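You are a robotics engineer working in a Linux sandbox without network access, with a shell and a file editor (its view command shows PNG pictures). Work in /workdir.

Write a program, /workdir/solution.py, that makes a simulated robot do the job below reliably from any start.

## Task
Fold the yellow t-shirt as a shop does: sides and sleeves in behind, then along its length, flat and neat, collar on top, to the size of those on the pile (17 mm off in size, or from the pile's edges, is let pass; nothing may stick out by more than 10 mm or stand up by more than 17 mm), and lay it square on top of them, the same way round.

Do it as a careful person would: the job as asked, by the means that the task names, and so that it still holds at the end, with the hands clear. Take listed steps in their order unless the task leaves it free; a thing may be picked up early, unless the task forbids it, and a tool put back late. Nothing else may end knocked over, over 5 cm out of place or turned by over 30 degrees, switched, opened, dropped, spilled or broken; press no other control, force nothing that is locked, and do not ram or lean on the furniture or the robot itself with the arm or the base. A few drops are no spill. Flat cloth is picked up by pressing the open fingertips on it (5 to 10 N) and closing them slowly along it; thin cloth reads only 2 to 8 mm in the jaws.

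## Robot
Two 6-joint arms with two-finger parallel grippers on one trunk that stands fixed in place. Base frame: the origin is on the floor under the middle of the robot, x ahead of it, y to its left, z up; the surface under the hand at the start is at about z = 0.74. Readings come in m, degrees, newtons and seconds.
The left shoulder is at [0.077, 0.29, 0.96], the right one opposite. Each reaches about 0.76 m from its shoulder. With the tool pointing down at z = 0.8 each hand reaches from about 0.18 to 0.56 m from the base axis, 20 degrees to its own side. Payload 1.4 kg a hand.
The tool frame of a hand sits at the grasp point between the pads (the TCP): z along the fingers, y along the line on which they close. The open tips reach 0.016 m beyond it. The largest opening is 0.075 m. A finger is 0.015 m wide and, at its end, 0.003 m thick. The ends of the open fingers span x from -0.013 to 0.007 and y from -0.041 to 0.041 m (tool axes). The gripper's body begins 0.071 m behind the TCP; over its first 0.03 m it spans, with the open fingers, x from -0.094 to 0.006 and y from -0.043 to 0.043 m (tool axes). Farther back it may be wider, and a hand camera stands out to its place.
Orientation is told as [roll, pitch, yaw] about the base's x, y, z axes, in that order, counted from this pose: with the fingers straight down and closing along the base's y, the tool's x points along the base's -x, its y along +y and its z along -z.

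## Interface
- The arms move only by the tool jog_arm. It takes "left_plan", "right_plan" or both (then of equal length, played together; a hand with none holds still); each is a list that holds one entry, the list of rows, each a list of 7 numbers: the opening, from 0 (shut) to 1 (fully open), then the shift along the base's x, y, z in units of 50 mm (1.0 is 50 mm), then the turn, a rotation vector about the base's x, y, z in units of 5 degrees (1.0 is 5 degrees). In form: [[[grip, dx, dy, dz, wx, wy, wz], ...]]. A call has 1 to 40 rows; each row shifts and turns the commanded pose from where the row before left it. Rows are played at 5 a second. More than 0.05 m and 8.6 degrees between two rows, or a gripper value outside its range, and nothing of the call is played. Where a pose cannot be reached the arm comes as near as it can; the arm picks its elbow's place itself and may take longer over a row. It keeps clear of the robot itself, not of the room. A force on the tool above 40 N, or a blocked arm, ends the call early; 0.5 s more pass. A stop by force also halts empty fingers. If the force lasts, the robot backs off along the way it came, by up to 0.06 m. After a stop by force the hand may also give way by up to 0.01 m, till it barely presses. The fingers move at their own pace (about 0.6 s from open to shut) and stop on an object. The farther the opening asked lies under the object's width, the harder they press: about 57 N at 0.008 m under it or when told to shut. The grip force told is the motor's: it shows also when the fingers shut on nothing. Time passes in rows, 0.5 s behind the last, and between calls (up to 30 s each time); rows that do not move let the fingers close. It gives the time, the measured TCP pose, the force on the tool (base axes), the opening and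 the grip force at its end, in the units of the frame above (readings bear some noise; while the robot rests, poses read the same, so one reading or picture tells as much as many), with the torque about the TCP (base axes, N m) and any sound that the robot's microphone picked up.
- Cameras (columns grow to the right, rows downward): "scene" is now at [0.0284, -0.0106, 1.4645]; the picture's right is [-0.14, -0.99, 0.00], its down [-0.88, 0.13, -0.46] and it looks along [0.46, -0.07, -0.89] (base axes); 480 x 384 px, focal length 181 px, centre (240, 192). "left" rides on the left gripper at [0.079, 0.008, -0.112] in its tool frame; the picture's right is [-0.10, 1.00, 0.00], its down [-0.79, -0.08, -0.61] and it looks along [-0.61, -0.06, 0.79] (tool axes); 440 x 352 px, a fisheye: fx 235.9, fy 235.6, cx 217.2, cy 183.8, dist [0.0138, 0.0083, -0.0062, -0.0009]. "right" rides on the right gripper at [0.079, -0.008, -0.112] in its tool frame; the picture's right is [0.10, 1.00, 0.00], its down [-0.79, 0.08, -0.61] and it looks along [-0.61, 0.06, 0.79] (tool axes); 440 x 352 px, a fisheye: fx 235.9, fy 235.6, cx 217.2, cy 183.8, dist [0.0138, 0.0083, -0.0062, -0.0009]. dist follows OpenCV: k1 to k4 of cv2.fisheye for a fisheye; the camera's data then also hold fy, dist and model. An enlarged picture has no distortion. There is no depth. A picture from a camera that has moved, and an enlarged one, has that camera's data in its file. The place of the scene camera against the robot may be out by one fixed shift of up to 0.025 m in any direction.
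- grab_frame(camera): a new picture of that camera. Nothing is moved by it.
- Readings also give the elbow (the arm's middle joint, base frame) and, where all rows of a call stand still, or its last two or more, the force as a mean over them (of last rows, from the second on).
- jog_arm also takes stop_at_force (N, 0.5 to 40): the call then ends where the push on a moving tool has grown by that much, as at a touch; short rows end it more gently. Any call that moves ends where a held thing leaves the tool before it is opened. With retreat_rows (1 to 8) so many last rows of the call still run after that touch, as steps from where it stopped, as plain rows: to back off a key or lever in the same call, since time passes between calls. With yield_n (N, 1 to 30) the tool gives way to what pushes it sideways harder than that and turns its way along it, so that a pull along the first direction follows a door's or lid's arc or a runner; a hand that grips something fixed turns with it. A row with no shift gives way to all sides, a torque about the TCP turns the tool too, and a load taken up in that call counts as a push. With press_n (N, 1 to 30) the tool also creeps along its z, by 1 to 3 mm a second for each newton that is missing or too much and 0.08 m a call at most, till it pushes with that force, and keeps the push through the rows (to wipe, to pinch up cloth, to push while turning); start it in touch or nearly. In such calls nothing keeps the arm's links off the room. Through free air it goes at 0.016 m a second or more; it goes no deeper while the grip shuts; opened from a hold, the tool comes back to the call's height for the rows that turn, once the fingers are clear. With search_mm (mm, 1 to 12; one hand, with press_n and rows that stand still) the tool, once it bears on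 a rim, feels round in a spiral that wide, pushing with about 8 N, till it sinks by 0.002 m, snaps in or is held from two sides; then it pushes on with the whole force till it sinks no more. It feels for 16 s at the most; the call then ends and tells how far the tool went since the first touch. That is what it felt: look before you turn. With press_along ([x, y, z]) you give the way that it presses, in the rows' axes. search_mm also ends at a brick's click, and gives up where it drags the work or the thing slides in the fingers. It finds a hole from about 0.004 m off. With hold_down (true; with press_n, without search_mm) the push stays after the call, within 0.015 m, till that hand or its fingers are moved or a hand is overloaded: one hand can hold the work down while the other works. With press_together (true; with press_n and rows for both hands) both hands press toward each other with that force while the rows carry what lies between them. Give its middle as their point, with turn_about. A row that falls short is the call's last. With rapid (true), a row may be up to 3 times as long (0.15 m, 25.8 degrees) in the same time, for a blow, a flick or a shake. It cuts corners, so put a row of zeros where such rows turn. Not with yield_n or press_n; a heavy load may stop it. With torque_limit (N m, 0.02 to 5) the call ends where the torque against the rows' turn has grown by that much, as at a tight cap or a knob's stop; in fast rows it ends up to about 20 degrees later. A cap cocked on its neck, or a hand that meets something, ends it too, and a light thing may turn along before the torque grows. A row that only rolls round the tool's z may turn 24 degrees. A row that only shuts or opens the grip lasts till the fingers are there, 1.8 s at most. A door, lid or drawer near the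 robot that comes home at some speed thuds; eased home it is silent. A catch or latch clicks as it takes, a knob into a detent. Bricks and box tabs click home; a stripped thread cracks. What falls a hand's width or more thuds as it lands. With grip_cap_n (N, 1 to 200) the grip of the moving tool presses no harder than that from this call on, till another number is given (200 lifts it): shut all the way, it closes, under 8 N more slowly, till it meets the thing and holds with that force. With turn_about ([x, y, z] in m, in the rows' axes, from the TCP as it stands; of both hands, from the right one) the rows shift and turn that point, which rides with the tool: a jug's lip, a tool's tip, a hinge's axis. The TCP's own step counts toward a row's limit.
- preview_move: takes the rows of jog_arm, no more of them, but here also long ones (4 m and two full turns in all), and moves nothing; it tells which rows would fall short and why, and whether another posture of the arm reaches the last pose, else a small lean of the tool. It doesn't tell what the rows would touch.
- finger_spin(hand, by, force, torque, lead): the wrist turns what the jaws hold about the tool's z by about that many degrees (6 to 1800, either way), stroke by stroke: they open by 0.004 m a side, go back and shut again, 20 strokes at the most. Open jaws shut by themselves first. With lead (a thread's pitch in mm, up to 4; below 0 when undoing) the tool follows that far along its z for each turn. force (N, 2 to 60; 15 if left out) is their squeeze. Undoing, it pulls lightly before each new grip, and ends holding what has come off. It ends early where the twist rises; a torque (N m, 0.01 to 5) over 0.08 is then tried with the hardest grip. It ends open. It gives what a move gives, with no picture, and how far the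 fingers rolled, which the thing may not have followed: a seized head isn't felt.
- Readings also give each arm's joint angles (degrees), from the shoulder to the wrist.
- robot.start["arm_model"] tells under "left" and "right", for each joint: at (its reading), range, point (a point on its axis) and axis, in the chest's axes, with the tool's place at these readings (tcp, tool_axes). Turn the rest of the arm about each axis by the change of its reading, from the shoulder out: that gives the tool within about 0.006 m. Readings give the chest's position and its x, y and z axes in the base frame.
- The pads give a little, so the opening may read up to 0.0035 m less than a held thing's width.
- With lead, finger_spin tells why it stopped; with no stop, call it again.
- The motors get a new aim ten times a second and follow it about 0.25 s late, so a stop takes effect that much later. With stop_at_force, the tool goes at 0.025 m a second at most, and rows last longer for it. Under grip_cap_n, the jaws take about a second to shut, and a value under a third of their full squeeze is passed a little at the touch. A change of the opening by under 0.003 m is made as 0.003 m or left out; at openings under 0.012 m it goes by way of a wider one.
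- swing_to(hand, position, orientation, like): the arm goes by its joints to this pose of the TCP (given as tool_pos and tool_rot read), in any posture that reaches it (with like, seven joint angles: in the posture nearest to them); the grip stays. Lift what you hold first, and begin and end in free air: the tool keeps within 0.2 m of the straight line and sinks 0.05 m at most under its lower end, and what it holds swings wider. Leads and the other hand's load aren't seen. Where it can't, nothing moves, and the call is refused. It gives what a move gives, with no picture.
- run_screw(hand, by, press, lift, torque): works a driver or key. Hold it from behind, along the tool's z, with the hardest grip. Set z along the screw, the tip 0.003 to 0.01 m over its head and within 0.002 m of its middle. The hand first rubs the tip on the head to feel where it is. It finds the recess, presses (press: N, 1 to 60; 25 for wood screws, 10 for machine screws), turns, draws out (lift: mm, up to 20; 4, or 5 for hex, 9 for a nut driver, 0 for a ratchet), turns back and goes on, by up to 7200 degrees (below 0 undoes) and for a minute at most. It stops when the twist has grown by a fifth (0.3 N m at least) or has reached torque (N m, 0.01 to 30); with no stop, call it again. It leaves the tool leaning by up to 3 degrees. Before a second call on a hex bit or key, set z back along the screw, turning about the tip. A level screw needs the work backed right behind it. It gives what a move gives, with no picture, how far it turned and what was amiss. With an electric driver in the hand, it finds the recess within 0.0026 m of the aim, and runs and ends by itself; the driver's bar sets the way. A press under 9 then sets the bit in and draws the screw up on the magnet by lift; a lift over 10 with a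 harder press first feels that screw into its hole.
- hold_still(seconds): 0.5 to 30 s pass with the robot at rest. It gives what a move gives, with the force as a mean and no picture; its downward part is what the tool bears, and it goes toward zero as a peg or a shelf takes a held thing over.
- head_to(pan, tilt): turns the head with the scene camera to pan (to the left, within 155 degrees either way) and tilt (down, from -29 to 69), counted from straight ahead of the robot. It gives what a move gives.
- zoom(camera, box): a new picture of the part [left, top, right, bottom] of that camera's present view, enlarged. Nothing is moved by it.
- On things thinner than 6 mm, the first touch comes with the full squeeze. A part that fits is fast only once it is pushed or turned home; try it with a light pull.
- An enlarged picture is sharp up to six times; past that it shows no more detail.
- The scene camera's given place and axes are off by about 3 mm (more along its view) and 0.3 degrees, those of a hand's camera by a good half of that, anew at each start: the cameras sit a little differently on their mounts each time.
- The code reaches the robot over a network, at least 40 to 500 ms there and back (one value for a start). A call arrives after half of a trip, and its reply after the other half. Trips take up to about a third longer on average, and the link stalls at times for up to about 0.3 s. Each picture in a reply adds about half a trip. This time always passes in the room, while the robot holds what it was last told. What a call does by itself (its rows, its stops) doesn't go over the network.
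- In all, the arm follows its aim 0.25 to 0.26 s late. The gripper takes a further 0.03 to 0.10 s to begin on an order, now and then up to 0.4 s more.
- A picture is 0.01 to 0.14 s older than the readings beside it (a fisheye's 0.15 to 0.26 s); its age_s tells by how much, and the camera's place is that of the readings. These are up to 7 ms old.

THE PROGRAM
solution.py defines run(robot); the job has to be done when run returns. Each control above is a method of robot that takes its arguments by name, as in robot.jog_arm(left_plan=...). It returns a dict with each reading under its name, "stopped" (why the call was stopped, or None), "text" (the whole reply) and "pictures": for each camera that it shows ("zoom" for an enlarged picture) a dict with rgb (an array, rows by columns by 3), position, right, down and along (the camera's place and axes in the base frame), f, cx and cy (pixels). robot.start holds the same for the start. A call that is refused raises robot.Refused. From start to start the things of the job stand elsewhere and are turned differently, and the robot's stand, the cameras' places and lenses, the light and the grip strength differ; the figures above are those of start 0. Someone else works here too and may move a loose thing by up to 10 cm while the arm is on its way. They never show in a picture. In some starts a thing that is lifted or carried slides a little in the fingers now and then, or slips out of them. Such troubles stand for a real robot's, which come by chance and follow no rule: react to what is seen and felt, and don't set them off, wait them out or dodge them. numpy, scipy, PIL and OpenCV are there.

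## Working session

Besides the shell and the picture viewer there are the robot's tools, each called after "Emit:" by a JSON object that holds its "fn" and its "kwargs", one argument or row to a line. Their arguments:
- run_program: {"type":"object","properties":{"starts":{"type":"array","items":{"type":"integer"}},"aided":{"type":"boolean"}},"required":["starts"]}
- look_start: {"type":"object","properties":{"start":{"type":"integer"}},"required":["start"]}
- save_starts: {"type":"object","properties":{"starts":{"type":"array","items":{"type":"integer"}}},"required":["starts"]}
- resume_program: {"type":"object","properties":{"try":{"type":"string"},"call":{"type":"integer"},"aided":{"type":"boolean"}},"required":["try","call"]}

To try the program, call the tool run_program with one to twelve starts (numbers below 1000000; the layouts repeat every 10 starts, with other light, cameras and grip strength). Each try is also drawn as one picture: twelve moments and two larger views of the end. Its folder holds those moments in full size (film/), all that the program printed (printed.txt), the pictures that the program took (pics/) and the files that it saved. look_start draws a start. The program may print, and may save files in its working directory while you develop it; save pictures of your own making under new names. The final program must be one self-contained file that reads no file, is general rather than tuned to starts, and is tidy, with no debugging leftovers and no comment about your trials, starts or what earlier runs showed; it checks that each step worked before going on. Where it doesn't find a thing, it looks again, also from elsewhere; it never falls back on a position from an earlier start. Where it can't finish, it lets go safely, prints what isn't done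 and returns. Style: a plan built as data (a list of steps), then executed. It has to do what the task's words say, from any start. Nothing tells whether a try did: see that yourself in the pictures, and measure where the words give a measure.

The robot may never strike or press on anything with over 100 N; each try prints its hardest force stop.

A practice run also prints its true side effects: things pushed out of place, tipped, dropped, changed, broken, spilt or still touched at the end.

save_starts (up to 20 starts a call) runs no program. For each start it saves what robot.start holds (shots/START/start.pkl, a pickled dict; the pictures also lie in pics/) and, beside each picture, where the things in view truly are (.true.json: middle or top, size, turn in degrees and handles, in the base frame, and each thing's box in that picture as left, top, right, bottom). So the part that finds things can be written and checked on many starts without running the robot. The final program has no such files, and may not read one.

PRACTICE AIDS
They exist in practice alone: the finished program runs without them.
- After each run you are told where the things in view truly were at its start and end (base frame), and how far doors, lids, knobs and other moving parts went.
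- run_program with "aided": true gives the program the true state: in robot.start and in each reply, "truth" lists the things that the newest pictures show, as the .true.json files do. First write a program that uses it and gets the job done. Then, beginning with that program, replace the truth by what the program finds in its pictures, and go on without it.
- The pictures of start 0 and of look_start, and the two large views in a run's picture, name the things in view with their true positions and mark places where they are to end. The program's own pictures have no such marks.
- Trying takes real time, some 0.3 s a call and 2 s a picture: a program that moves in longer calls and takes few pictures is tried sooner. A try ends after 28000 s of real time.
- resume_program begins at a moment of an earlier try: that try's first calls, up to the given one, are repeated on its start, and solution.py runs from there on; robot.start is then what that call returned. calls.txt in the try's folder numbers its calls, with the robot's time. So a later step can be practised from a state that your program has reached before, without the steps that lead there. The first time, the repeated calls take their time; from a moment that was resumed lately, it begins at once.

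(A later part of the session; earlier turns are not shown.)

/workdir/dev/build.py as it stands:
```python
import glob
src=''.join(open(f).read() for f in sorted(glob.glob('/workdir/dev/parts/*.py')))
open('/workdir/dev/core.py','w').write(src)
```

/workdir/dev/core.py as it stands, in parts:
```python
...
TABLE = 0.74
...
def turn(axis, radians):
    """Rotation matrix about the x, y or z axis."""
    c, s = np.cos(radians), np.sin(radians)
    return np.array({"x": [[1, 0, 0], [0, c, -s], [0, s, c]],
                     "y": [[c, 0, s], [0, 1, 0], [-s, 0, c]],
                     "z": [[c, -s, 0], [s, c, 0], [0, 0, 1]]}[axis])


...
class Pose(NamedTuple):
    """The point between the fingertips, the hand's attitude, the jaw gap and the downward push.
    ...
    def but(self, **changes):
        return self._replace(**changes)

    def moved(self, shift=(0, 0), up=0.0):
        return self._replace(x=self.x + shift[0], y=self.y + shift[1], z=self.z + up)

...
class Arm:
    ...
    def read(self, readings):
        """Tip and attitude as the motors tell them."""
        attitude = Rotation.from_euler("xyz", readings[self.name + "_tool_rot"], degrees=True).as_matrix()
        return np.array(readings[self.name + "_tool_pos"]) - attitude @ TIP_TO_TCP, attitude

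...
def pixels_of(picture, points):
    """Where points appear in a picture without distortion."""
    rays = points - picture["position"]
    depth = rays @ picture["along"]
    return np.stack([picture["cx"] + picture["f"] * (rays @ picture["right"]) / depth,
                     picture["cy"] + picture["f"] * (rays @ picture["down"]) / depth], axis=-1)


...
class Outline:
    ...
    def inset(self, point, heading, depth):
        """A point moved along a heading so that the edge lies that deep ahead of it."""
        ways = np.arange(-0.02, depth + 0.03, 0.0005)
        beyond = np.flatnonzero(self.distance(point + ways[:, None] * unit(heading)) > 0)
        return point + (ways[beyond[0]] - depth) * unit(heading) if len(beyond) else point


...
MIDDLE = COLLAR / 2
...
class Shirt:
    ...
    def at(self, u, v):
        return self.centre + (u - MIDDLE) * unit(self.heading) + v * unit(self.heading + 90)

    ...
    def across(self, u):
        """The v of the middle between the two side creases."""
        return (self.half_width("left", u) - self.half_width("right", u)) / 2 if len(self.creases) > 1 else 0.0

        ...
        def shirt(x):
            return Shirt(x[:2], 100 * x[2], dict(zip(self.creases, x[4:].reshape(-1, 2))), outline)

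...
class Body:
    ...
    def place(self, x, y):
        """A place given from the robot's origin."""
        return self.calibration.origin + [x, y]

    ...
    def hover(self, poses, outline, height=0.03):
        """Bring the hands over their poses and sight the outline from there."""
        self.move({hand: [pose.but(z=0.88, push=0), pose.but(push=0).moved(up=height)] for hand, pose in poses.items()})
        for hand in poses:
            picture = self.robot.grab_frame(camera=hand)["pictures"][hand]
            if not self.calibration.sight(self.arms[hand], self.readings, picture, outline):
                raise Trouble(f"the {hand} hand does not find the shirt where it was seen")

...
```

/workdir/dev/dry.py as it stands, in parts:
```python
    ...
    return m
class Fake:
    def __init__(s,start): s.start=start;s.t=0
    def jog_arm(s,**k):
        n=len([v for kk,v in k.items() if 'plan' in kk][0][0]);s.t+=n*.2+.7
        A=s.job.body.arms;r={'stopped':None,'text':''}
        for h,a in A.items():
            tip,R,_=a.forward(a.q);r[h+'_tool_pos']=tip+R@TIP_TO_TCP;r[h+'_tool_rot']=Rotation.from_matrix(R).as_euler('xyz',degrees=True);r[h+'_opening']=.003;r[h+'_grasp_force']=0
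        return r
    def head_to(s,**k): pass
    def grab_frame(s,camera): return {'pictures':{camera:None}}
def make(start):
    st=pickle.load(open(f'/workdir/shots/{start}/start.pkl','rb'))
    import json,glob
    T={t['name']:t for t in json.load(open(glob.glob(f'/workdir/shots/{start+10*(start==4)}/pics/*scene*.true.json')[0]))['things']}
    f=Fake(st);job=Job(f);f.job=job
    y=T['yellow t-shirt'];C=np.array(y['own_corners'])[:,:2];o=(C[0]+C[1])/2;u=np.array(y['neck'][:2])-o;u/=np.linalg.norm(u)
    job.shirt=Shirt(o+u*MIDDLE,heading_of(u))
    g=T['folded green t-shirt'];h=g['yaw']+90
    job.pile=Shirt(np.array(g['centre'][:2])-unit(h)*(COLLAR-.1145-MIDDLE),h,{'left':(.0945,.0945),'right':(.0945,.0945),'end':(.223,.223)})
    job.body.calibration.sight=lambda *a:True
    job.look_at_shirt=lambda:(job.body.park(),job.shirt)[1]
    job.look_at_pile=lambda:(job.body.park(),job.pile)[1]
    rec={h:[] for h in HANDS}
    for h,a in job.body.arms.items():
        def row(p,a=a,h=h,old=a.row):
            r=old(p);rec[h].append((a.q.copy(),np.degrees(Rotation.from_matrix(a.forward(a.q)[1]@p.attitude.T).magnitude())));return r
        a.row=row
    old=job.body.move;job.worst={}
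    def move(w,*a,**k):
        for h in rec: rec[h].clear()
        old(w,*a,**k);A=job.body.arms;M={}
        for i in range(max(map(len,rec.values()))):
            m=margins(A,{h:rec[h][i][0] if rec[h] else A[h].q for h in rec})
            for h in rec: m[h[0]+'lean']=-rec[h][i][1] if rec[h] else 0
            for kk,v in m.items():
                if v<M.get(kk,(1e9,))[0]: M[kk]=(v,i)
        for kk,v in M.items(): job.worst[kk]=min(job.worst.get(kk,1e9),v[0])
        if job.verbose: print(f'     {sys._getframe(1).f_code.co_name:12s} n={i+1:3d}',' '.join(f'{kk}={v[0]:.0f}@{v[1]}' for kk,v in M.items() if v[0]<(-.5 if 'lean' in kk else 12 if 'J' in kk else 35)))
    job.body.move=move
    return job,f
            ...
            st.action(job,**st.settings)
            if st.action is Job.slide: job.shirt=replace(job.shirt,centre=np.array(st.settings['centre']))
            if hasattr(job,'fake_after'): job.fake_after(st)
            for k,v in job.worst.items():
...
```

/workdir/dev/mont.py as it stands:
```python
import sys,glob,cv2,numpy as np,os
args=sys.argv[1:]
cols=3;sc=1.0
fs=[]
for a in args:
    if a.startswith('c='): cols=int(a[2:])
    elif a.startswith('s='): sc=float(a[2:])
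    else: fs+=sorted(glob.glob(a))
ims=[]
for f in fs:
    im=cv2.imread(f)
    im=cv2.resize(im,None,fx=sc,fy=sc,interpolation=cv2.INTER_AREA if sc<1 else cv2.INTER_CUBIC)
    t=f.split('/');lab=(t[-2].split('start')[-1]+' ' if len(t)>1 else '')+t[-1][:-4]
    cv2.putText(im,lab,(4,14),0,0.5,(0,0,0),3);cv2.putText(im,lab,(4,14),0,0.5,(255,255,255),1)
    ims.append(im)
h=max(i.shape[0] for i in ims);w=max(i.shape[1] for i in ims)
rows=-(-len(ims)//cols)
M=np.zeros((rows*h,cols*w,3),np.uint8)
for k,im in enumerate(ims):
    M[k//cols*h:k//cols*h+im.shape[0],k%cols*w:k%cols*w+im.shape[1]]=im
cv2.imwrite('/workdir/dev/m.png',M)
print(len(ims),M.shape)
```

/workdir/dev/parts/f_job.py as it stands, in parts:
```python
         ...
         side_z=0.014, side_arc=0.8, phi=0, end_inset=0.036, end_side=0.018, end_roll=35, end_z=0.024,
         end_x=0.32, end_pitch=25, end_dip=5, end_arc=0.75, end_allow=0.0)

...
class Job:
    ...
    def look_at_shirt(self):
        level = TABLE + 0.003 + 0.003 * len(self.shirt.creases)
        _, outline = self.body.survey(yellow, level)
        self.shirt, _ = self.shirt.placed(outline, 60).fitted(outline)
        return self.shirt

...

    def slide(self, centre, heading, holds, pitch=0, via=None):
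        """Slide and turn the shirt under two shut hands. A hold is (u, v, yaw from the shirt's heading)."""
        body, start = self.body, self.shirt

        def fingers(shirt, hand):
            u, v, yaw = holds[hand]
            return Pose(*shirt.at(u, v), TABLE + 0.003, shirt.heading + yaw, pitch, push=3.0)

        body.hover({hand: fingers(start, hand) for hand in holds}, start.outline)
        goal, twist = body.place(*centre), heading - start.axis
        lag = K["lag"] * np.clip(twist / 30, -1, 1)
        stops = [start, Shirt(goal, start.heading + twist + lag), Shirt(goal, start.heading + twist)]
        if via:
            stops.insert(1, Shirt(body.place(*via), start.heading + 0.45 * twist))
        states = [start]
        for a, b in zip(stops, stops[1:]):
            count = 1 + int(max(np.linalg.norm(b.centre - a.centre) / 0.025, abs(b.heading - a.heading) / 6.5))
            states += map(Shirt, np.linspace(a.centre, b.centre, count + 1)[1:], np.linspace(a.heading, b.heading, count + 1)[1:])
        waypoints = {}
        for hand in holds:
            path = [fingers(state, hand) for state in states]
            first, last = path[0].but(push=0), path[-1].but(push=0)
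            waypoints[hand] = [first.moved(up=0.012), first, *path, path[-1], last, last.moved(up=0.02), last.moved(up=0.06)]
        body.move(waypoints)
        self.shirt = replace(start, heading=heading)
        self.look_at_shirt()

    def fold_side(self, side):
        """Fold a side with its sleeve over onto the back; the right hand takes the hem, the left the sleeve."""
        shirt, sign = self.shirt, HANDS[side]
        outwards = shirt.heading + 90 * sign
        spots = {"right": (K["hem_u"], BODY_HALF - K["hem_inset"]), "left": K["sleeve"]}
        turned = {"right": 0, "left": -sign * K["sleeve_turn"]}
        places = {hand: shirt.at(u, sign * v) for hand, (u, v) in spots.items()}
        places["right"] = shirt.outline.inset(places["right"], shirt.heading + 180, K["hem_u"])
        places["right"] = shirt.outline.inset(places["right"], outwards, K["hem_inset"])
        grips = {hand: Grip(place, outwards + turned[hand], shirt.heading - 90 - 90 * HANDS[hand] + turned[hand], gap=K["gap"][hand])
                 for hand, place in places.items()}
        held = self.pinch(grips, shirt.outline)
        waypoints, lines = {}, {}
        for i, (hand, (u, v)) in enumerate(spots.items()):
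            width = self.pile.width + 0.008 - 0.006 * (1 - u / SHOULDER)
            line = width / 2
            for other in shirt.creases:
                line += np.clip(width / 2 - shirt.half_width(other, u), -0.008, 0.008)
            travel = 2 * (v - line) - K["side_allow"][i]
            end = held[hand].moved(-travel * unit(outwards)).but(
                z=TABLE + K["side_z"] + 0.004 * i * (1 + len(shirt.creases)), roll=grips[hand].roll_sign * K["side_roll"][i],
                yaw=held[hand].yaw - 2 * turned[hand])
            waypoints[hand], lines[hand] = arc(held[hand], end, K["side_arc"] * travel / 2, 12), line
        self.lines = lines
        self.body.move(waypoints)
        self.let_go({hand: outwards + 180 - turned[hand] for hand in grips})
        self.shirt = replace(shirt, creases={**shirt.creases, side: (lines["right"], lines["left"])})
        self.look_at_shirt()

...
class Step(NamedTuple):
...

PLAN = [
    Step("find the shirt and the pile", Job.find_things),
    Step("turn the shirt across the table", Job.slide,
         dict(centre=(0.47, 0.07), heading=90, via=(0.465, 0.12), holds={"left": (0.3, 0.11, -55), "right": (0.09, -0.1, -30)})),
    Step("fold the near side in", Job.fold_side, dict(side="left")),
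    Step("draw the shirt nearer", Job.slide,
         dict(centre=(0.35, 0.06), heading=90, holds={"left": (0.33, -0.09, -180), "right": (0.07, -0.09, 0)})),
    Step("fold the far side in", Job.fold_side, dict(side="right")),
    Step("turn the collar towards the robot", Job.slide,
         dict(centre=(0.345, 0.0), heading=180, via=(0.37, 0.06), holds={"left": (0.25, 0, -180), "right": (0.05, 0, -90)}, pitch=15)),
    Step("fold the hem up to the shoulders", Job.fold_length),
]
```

```bash
cd /workdir; for s in 4 100 207; do grep -E "shirt|TROUBLE|pinch|sight" runs/013_start$s/log.txt | cut -c1-170; echo; done; python dev/fitview.py c=4 s=0.8 m=0 'runs/013_start4/state_[2-5].pkl' 'runs/013_start100/state_[2-5].pkl' 'runs/013_start207/state_[2-5].pkl'
```

```text
## 0 find the shirt and the pile
    6 shirt c=[488.5  22.9] h=8.2 ax=8.2  W=333 L=452 res=0.6 out=2.5 in=-2.3 top 0.748
## 1 turn the shirt across the table
   10 sight l True [1.  3.1] innov [-5.8 16.8  4.6  1.4 -0.1  2.6] sd [1.8 1.2 2.  1.1 1.  0.4]
   11 sight r True [1.  0.3] innov [ 1.7 -3.7  0.4 -0.6 -0.1  0.6] sd [0.9 1.9 3.2 1.4 1.1 0.7]
   15 shirt c=[469.2  76.5] h=92.2 ax=92.2  W=333 L=452 res=1.9 out=2.4 in=-6.9 top 0.748
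   17 sight r True [1.  2.8] innov [ 2.4 -5.1 -3.  -0.4  0.4 -0.4] sd [1.1 1.2 2.7 1.3 0.9 0.5]
   18 sight l True [1.  1.1] innov [ 2.1  2.1  1.2  0.5 -0.5  0.3] sd [1.5 1.3 1.5 0.7 0.8 0.5]
   19 pinch      t=31 w=161 l p=[280 206 742] o=[-88   0   0] err=[-7.1  1.2  2.7] F=[-5.  -0.3 11.8] op=2.1 gf=58
   19 pinch      t=31 w=161 r p=[ 345 -129  742] o=[92  0  0] err=[-9.7 -1.5 -2.4] F=[-5.5 -1.7  5.2] op=3.0 gf=58
   26 shirt c=[456.7  75.5] h=92.0 ax=92.0 left=[92.4 97.2] W=261 L=452 res=1.1 out=1.9 in=-7.1 top 0.776
## 3 draw the shirt nearer
   28 sight l True [0.8 4.3] innov [-0.8  0.1  5.7 -0.9  1.   0.1] sd [1.7 1.  1.3 0.8 0.6 0.4]
   29 sight r True [0.9 1.1] innov [-1.2  2.2 -3.4 -0.2 -0.2 -0. ] sd [1.7 0.8 1.6 0.9 0.7 0.4]
   33 shirt c=[362.1  70. ] h=88.9 ax=88.9 left=[88.  52.5] W=236 L=452 res=3.2 out=23.8 in=-15.1 top 0.776
   35 sight r True [0.9 1.2] innov [-1.6  2.7 -0.1 -0.3 -0.3 -0.2] sd [1.1 1.  2.4 1.  0.6 0.5]
   36 sight l True [1.  4.3] innov [-1.1 -4.3 -3.9 -0.4 -0.4 -0. ] sd [1.3 1.7 1.5 0.7 0.8 0.6]
   37 pinch      t=63 w=372 l p=[549 202 742] o=[-91   0   0] err=[ 9.3 -2.7  2.3] F=[ 9.5 -2.2  4.7] op=2.7 gf=58
   37 pinch      t=63 w=372 r p=[ 493 -135  742] o=[89  0  0] err=[ 1.3  2.2 -3.1] F=[7.4 2.2 0.8] op=2.9 gf=58
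   44 shirt c=[355.   78.1] h=85.5 ax=85.8 left=[64.  59.4] right=[130.5 120.6] W=187 L=452 res=2.1 out=12.5 in=-18.6 top 0.777
   46 sight l True [1.  0.7] innov [ 1.  -0.6  0.5 -0.  -0.2  0.6] sd [1.2 1.8 0.9 0.5 0.7 0.4]
   47 sight r True [0.9 0.9] innov [ 0.7 -0.7 -1.6  0.3  0.5 -0.2] sd [1.7 1.  1.8 0.7 0.7 0.5]
   51 shirt c=[393.3  78.7] h=180.3 ax=167.5 left=[173.8  93.3] right=[ -1.2 112.4] W=190 L=452 res=8.1 out=5.9 in=-51.3 top 0.775
   53 sight l True [ 0.8 30.1] innov [ 5.3  7.2 -9.1 -1.2 -2.1 -1.2] sd [1.4 2.3 1.6 0.5 0.7 0.7]
   54 sight r False [0.4 4. ]
TROUBLE the right hand does not find the shirt where it was seen

## 0 find the shirt and the pile
    6 shirt c=[533.5 -24.1] h=0.8 ax=0.8  W=333 L=452 res=0.8 out=2.7 in=-2.4 top 0.748
## 1 turn the shirt across the table
   10 sight l True [1.  1.7] innov [ 3.6 -7.7  2.9 -2.3 -0.9  1.5] sd [4.4 3.1 2.7 0.9 0.9 1. ]
   11 sight r True [1.  0.6] innov [-7.  -6.6 -0.  -0.8  0.8 -0.2] sd [0.9 2.5 4.5 1.6 1.3 0.9]
   15 shirt c=[461.7  80.4] h=91.3 ax=91.3  W=333 L=452 res=1.6 out=4.6 in=-5.9 top 0.747
   17 sight r True [1.  1.4] innov [-1.8  2.7  1.1  0.5 -0.6  1.1] sd [1.1 1.2 2.9 1.4 1.  0.5]
   18 sight l True [1.  6.9] innov [-7.1  8.7  2.3  0.2  0.4  0.9] sd [1.6 1.5 1.7 0.8 0.8 0.6]
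   19 pinch      t=28 w=171 l p=[275 212 742] o=[-89   0   0] err=[-4.9 -0.4  1.3] F=[-4.2 -0.8  8.6] op=2.7 gf=57
   19 pinch      t=28 w=171 r p=[ 335 -125  742] o=[91  0  0] err=[-5.6 -0.2  0.2] F=[-4.7 -2.1  7.2] op=3.4 gf=57
   26 shirt c=[450.1  77.1] h=91.4 ax=91.4 left=[90.1 99. ] W=261 L=452 res=1.3 out=3.2 in=-6.9 top 0.77
## 3 draw the shirt nearer
   28 sight l True [1.  0.5] innov [-1.6  0.7 -0.6  0.3 -0.3 -0.3] sd [1.6 1.  0.9 0.7 0.5 0.4]
   29 sight r True [1.  2.3] innov [-0.   3.2 -2.4  0.4 -0.9  0.4] sd [1.6 0.6 1.5 0.7 0.6 0.4]
   33 shirt c=[350.8  59.8] h=89.7 ax=89.7 left=[89.2 91.7] W=257 L=452 res=1.4 out=3.4 in=-6.3 top 0.77
   35 sight r True [1. 3.] innov [-2.2  4.3 -0.2 -0.1 -0.5 -0.1] sd [1.1 1.  2.4 1.  0.6 0.5]
   36 sight l True [1.  2.7] innov [-4.2 -0.9  2.1 -0.1  0.5 -0.3] sd [1.4 1.9 1.7 0.8 0.8 0.6]
   37 pinch      t=58 w=365 l p=[535 195 742] o=[-90   0   0] err=[11.5 -3.   5. ] F=[ 8.  -1.1  4.5] op=2.7 gf=57
   37 pinch      t=58 w=365 r p=[ 486 -143  742] o=[90  0  0] err=[ 4.7  2.2 -1.6] F=[6.7 2.7 3.2] op=2.9 gf=54
   44 shirt c=[374.4  59.8] h=87.8 ax=90.1 left=[100.3 115.1] right=[94.4 75.4] W=193 L=452 res=2.1 out=5.8 in=-13.8 top 0.77
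   46 sight l True [1. 2.] innov [-1.7  0.4  1.6  0.2  0.3  0.9] sd [1.3 2.1 0.8 0.5 0.7 0.4]
   47 sight r True [1.  0.8] innov [-0.5 -2.   1.1 -0.   0.   0.3] sd [1.  0.9 1.5 0.6 0.7 0.5]
   51 shirt c=[383.7  47.1] h=177.4 ax=172.1 left=[156.2 121.3] right=[36.9 80.7] W=198 L=452 res=11.9 out=9.3 in=-55.9 top 0.772
   53 sight l True [ 0.8 27.6] innov [ -1.4  10.3 -10.3  -0.6   0.8  -0.5] sd [1.4 2.3 1.7 0.7 0.5 0.7]
   54 sight r False [ 0.8 27.6]
TROUBLE the right hand does not find the shirt where it was seen

## 0 find the shirt and the pile
    6 shirt c=[462.1  58.9] h=-3.8 ax=-3.8  W=333 L=452 res=0.7 out=3.2 in=-1.8 top 0.749
## 1 turn the shirt across the table
   10 sight l True [1.  6.5] innov [-8.2 -0.8  9.5 -2.2 -2.   2.9] sd [2.4 2.9 3.1 1.1 1.2 0.8]
   11 sight r True [1.  0.3] innov [ 3.1 -2.  -0.2 -0.2 -0.7  0.7] sd [0.8 2.1 3.7 1.5 1.2 0.7]
   15 shirt c=[458.2  82.3] h=91.3 ax=91.3  W=333 L=452 res=1.4 out=3.0 in=-5.1 top 0.749
   17 sight r True [1.  2.5] innov [-3.1  3.7  2.2  0.3 -0.   0.7] sd [1.1 1.2 2.8 1.5 1.  0.5]
   18 sight l True [1.  2.1] innov [-3.5 -2.2  1.  -0.1 -0.1 -1. ] sd [1.4 1.4 1.7 0.8 0.9 0.5]
   19 pinch      t=27 w=166 l p=[263 207 742] o=[-89   0   0] err=[-6.2  1.9  3.1] F=[-4.9  1.  11.9] op=3.1 gf=55
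   19 pinch      t=27 w=166 r p=[ 330 -123  742] o=[91  0  0] err=[-7.  -0.2  2.2] F=[-5.8 -1.8  7.6] op=4.8 gf=8
   26 shirt c=[445.8  83.2] h=92.3 ax=92.3 left=[92.8 94.6] W=260 L=452 res=1.1 out=2.4 in=-4.8 top 0.767
## 3 draw the shirt nearer
   28 sight l True [1.  3.6] innov [-0.6  0.1 -5.   0.1 -1.5 -0.5] sd [1.5 0.9 0.9 0.7 0.5 0.4]
   29 sight r True [1.  1.9] innov [-0.4  3.8 -2.9  0.4 -0.2  0.5] sd [1.6 0.6 1.4 0.7 0.6 0.4]
   33 shirt c=[334.   63.9] h=89.8 ax=89.8 left=[91.5 88.8] W=257 L=452 res=1.1 out=1.8 in=-5.1 top 0.766
   35 sight r True [1.  3.2] innov [-1.7  4.9  1.5  0.1  0.1 -0.1] sd [1.2 1.  2.5 0.9 0.6 0.5]
   36 sight l True [1.  2.8] innov [-4.6 -0.2 -0.5 -0.   0.2 -0.5] sd [1.4 2.2 1.6 0.8 0.8 0.7]
   37 pinch      t=55 w=339 l p=[526 192 742] o=[-90   0   0] err=[12.5 -0.9  3.5] F=[ 3.6 -0.5  4.6] op=0.0 gf=42
   37 pinch      t=55 w=339 r p=[ 468 -138  742] o=[90  0  0] err=[7.8 5.  2.7] F=[6.8 2.  4.6] op=2.9 gf=54
TROUBLE the left hand caught no cloth

(1443, 1920, 3)
```

View /workdir/dev/m.png

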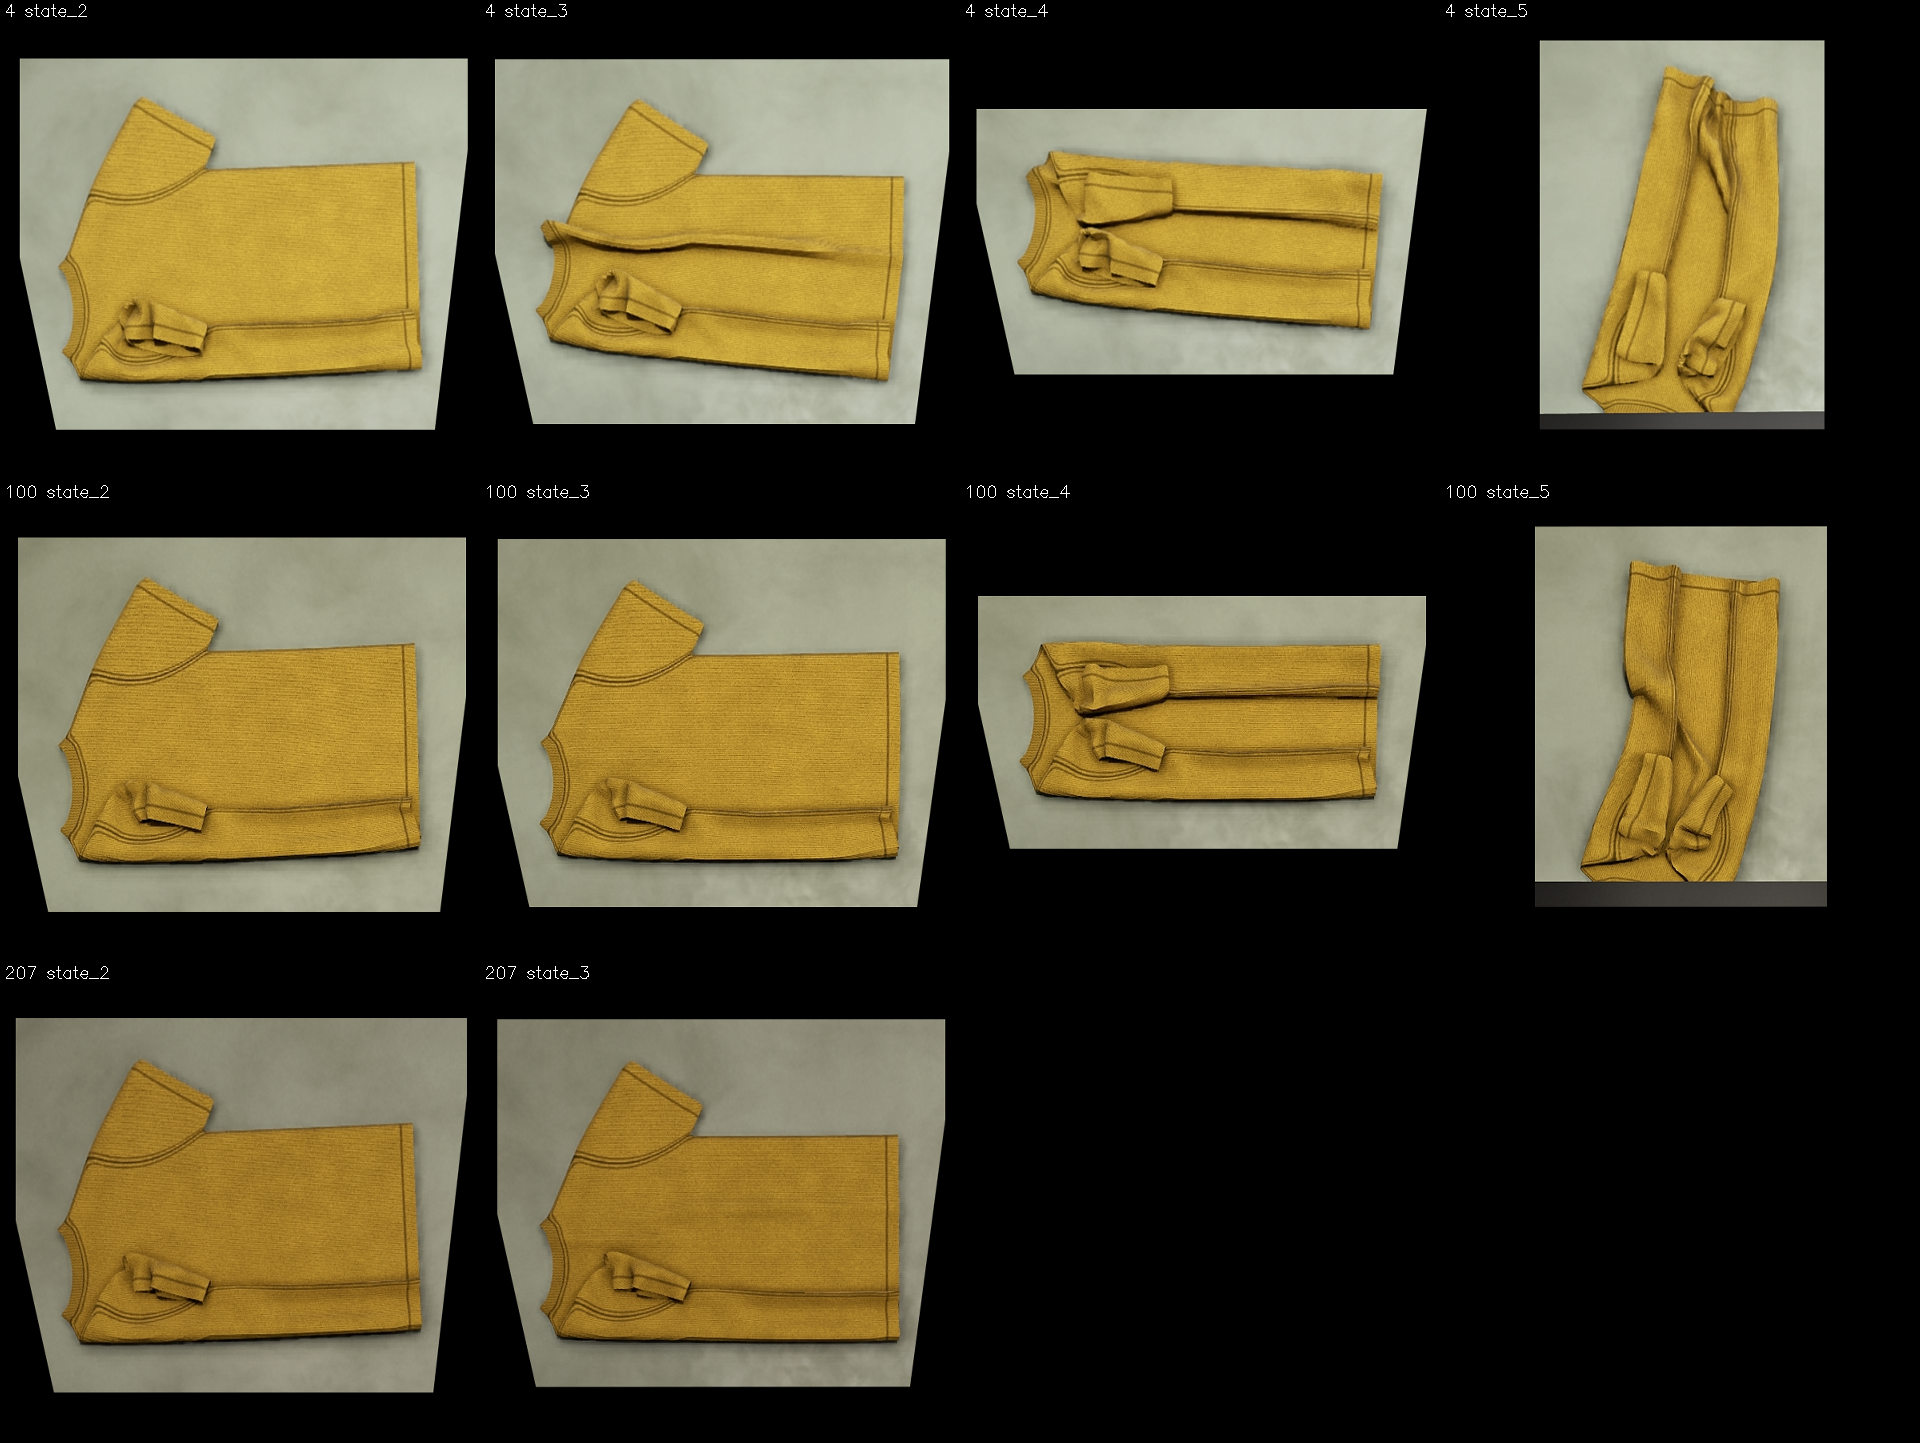

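```bash
cd /workdir && ls runs/013_start207 runs/013_start207/film; python dev/mont.py c=3 s=1.3 'runs/013_start207/s4*.png' 'runs/013_start100/s4b*.png'
```

```text
runs/013_start207:
calls.txt
core_used.py
film
film.png
log.txt
pics
printed.txt
s0_004_zoom.pkl
s0_004_zoom.png
s0_006_zoom.pkl
s0_006_zoom.png
s0_008_zoom.pkl
s0_008_zoom.png
s1_010_left.pkl
s1_010_left.png
s1_011_right.pkl
s1_011_right.png
s1_015_zoom.pkl
s1_015_zoom.png
s2_017_right.pkl
s2_017_right.png
s2_018_left.pkl
s2_018_left.png
s2_026_zoom.pkl
s2_026_zoom.png
s2b_021_zoom.pkl
s2b_021_zoom.png
s2b_022_zoom.pkl
s2b_022_zoom.png
s3_028_left.pkl
s3_028_left.png
s3_029_right.pkl
s3_029_right.png
s3_033_zoom.pkl
s3_033_zoom.png
s4_035_right.pkl
s4_035_right.png
s4_036_left.pkl
s4_036_left.png
s4_038_zoom.pkl
s4_038_zoom.png
solution.py
state_0.pkl
state_1.pkl
state_2.pkl
state_3.pkl

runs/013_start207/film:
00_0s.png
01_4s.png
02_5s.png
03_5s.png
04_16s.png
05_20s.png
06_32s.png
07_36s.png
08_44s.png
09_48s.png
10_55s.png
11_55s.png
5 (1144, 1872, 3)
```

View /workdir/dev/m.png

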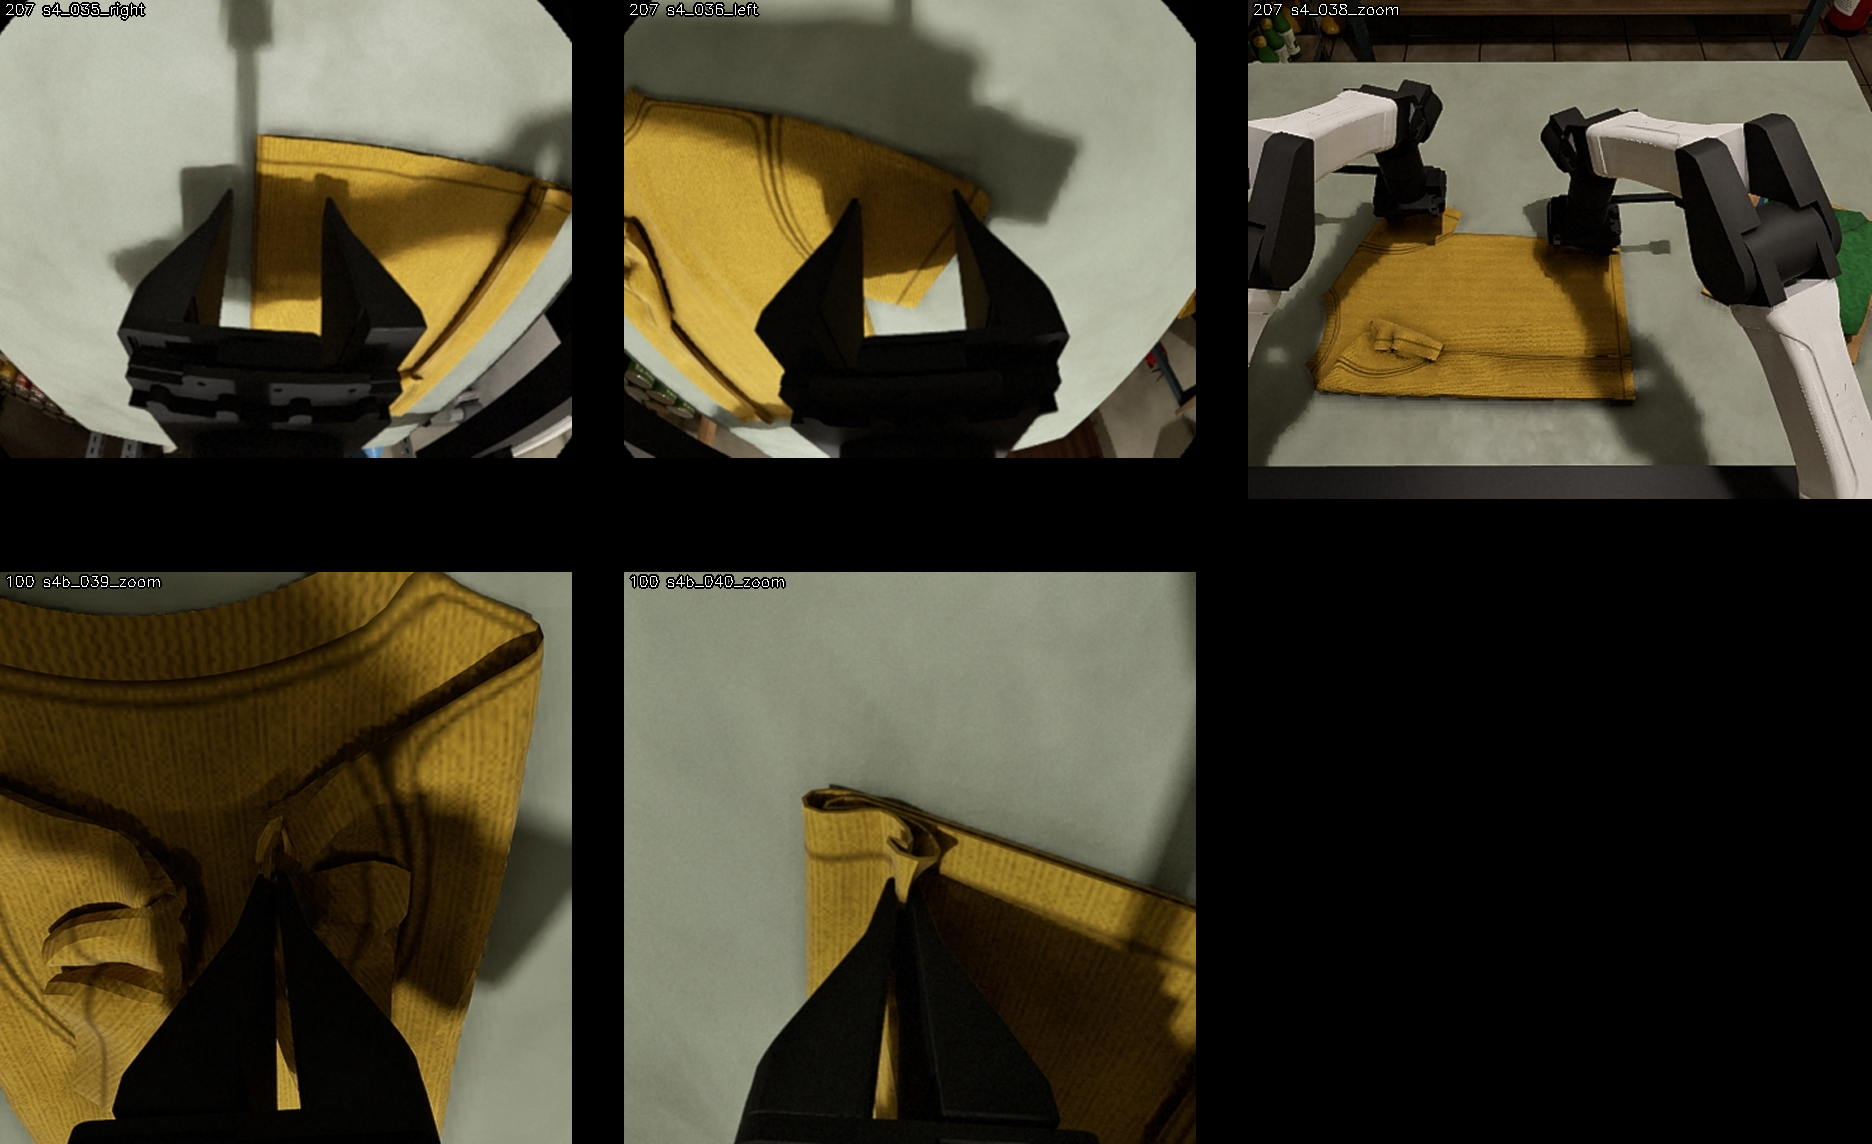

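View /workdir/runs/013_start207/film.png

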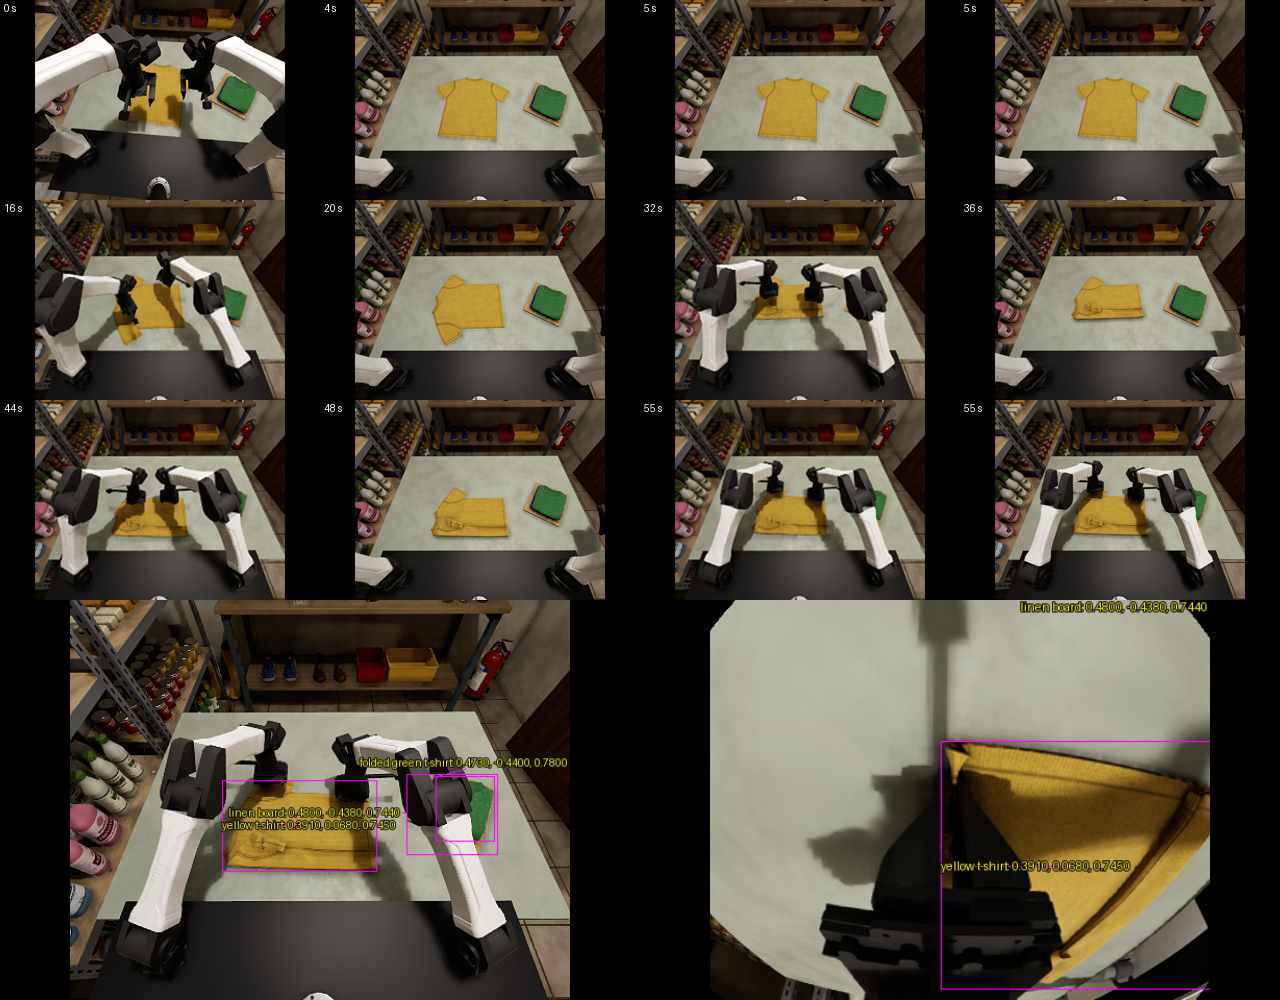

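```bash
cd /workdir && python - <<'E'
import sys;sys.path.insert(0,'dev')
from core import *
import pickle
ims=[]
for n in (0,3,4,7):
    st=pickle.load(open(f'shots/{n}/start.pkl','rb'));p=st['pictures']['scene']
    X,Y=np.meshgrid(np.arange(1.05,-.15,-.003),np.arange(.95,-.95,-.003),indexing='ij')
    px=(pixels_of(p,np.dstack([X,Y,X*0+.74]))-.5).astype('f4')
    im=cv2.remap(p['rgb'],px,None,cv2.INTER_CUBIC)[...,::-1].copy()
    for x in (0,.1,.2): im[int((1.05-x)/.003),::4]=(0,0,255)
    ims.append(im)
cv2.imwrite('dev/m.png',np.vstack([np.hstack(ims[:2]),np.hstack(ims[2:])]))
E
```

```text
(no output)
```

View /workdir/dev/m.png

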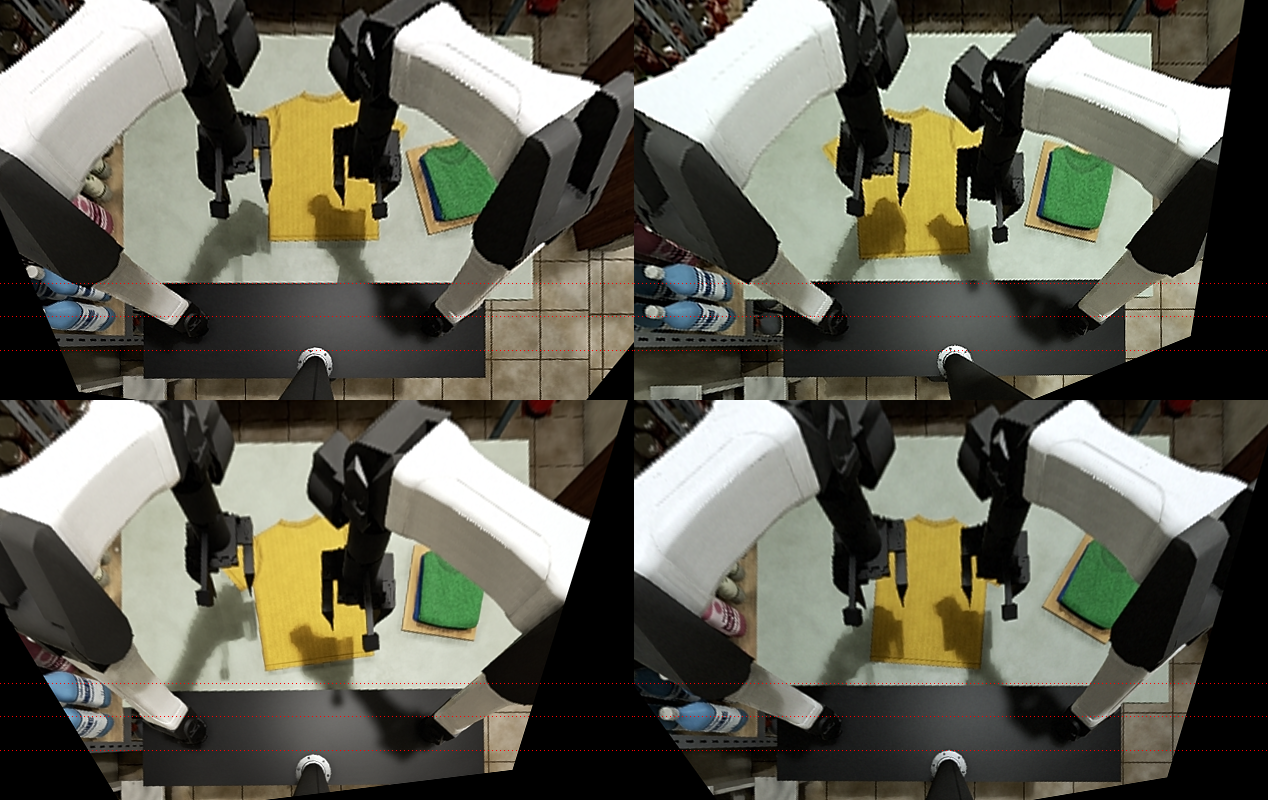

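```bash
cd /workdir
python - <<'E'
p='dev/parts/f_job.py';s=open(p).read()
a=s.index("    def slide(");b=s.index("    def fold_side(")
s=s[:a]+'''    def slide(self, centre, heading, holds, via=None, push=3.0, stretch=0.0, lag=7):
        """Slide and turn the shirt under two shut hands. A hold is (u, v, first yaw, last yaw)."""
        body, start = self.body, self.shirt
        twist = heading - start.axis
        lag = lag * np.clip(twist / 30, -1, 1)
        middle = start.at(MIDDLE, start.across(MIDDLE))
        goal = body.place(*centre)
        stops = [[*middle, 0], [*goal, twist + lag], [*goal, twist]]
        if via:
            stops.insert(1, [*body.place(*via), 0.45 * twist])
        states = [np.array(stops[0])]
        for a, b in zip(np.array(stops), np.array(stops[1:])):
            count = 1 + int(max(np.linalg.norm((b - a)[:2]) / 0.025, abs(b - a)[2] / 6.5))
            states += list(np.linspace(a, b, count + 1)[1:])
        paths = {}
        for hand, (u, v, first, last) in holds.items():
            arm = start.at(u, v + start.across(u)) - middle
            paths[hand] = [Pose(*(state[:2] + turn("z", np.radians(state[2]))[:2, :2] @ arm * (1 + stretch * min(k, 2) / 2)),
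                                TABLE + 0.003, first + (last - first) * k / (len(states) - 1), push=push)
                           for k, state in enumerate(states)]
        body.hover({hand: path[0] for hand, path in paths.items()}, start.outline)
        waypoints = {}
        for hand, path in paths.items():
            first, last = path[0].but(push=0), path[-1].but(push=0)
            waypoints[hand] = [first.moved(up=0.012), first, *path, path[-1], last, last.moved(up=0.02), last.moved(up=0.06)]
        body.move(waypoints)
        self.shirt = replace(start, heading=start.heading + twist, centre=start.centre + goal - middle)
        self.look_at_shirt()

'''+s[b:]
a=s.index("PLAN = [")
s=s[:a]+'''PLAN = [
    Step("find the shirt and the pile", Job.find_things),
    Step("turn the shirt across the table", Job.slide,
         dict(centre=(0.47, 0.07), heading=90, via=(0.465, 0.12), holds={"left": (0.3, 0.11, -55, 35), "right": (0.09, -0.1, -30, 60)})),
    Step("fold the near side in", Job.fold_side, dict(side="left")),
    Step("draw the shirt nearer", Job.slide,
         dict(centre=(0.35, 0.06), heading=90, holds={"left": (0.415, 0.03, -90, -90), "right": (0.04, 0.06, 90, 90)})),
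    Step("fold the far side in", Job.fold_side, dict(side="right")),
    Step("turn the collar towards the robot", Job.slide,
         dict(centre=(0.41, 0.0), heading=180, via=(0.39, 0.05), stretch=0.015, holds={"left": (0.41, 0, -115, -80), "right": (0.04, 0, 0, 70)})),
    Step("fold the hem up to the shoulders", Job.fold_length),
]
'''
s=s.replace("phi=0,","phi=45,").replace("end_pitch=25","end_pitch=30")
open(p,'w').write(s)
p='dev/dry.py';s=open(p).read()
s=s.replace("    job.body.calibration.sight=lambda *a:True\n","    job.body.calibration.sight=lambda *a:True\n    job.shirt.outline=FakeOutline()\n").replace("class Fake:","class FakeOutline:\n    def inset(s,p,*a): return p\nclass Fake:")
s=s.replace("            if st.action is Job.slide: job.shirt=replace(job.shirt,centre=np.array(st.settings['centre']))\n","")
open(p,'w').write(s)
E
python dev/dry.py '[4]'; python dev/dry.py 'range(10)'
```

```text
     park         n= 12 
turn the shirt across the table 3
     hover        n= 15 llean=-14@11
     slide        n= 24 llean=-8@0 rlean=-22@17
     park         n= 16 rlean=-22@1
fold the near side in 17
     hover        n= 16 
     pinch        n= 11 
     fold_side    n= 12 
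     let_go       n=  7 
     park         n= 15 
draw the shirt nearer 33
     hover        n= 16 
     slide        n= 13 
     park         n= 15 
fold the far side in 43
     hover        n= 16 llean=-5@12
     pinch        n= 11 
     fold_side    n= 12 
     let_go       n=  7 
     park         n= 15 
turn the collar towards the robot 59
     hover        n= 19 
     slide        n= 25 lplate=6@16 hands=26@18 rlean=-32@18
     park         n= 17 lplate=33@6 rlean=-33@1
fold the hem up to the shoulders 74
     hover        n= 17 llean=-5@13 rlean=-5@13
     pinch        n= 11 
     fold_length  n= 32 lJ6=8@31 rJ6=8@31 hands=18@13 llean=-22@6 rlean=-22@6
     let_go       n=  7 lplate=27@5 lJ6=4@6 rplate=27@5 rJ6=4@6
     park         n= 21 lJ6=4@0 rJ6=4@0
turn the shirt across the table : llean=-14#4 rlean=-22#4
fold the near side in : 
draw the shirt nearer : 
fold the far side in : llean=-5#4
turn the collar towards the robot : lplate=6#4 hands=26#4 rlean=-33#4
fold the hem up to the shoulders : lplate=27#4 lJ6=4#4 rplate=27#4 rJ6=4#4 hands=18#4 llean=-22#4 rlean=-22#4
time 95.9
turn the shirt across the table : rplate=27#5 llean=-30#0 rlean=-22#6
fold the near side in : 
draw the shirt nearer : 
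fold the far side in : llean=-5#0
turn the collar towards the robot : lplate=6#0 hands=26#0 rlean=-33#0
fold the hem up to the shoulders : lplate=27#0 lJ6=4#0 rplate=27#0 rJ6=4#0 hands=18#0 llean=-22#0 rlean=-22#0
time 95.1
```

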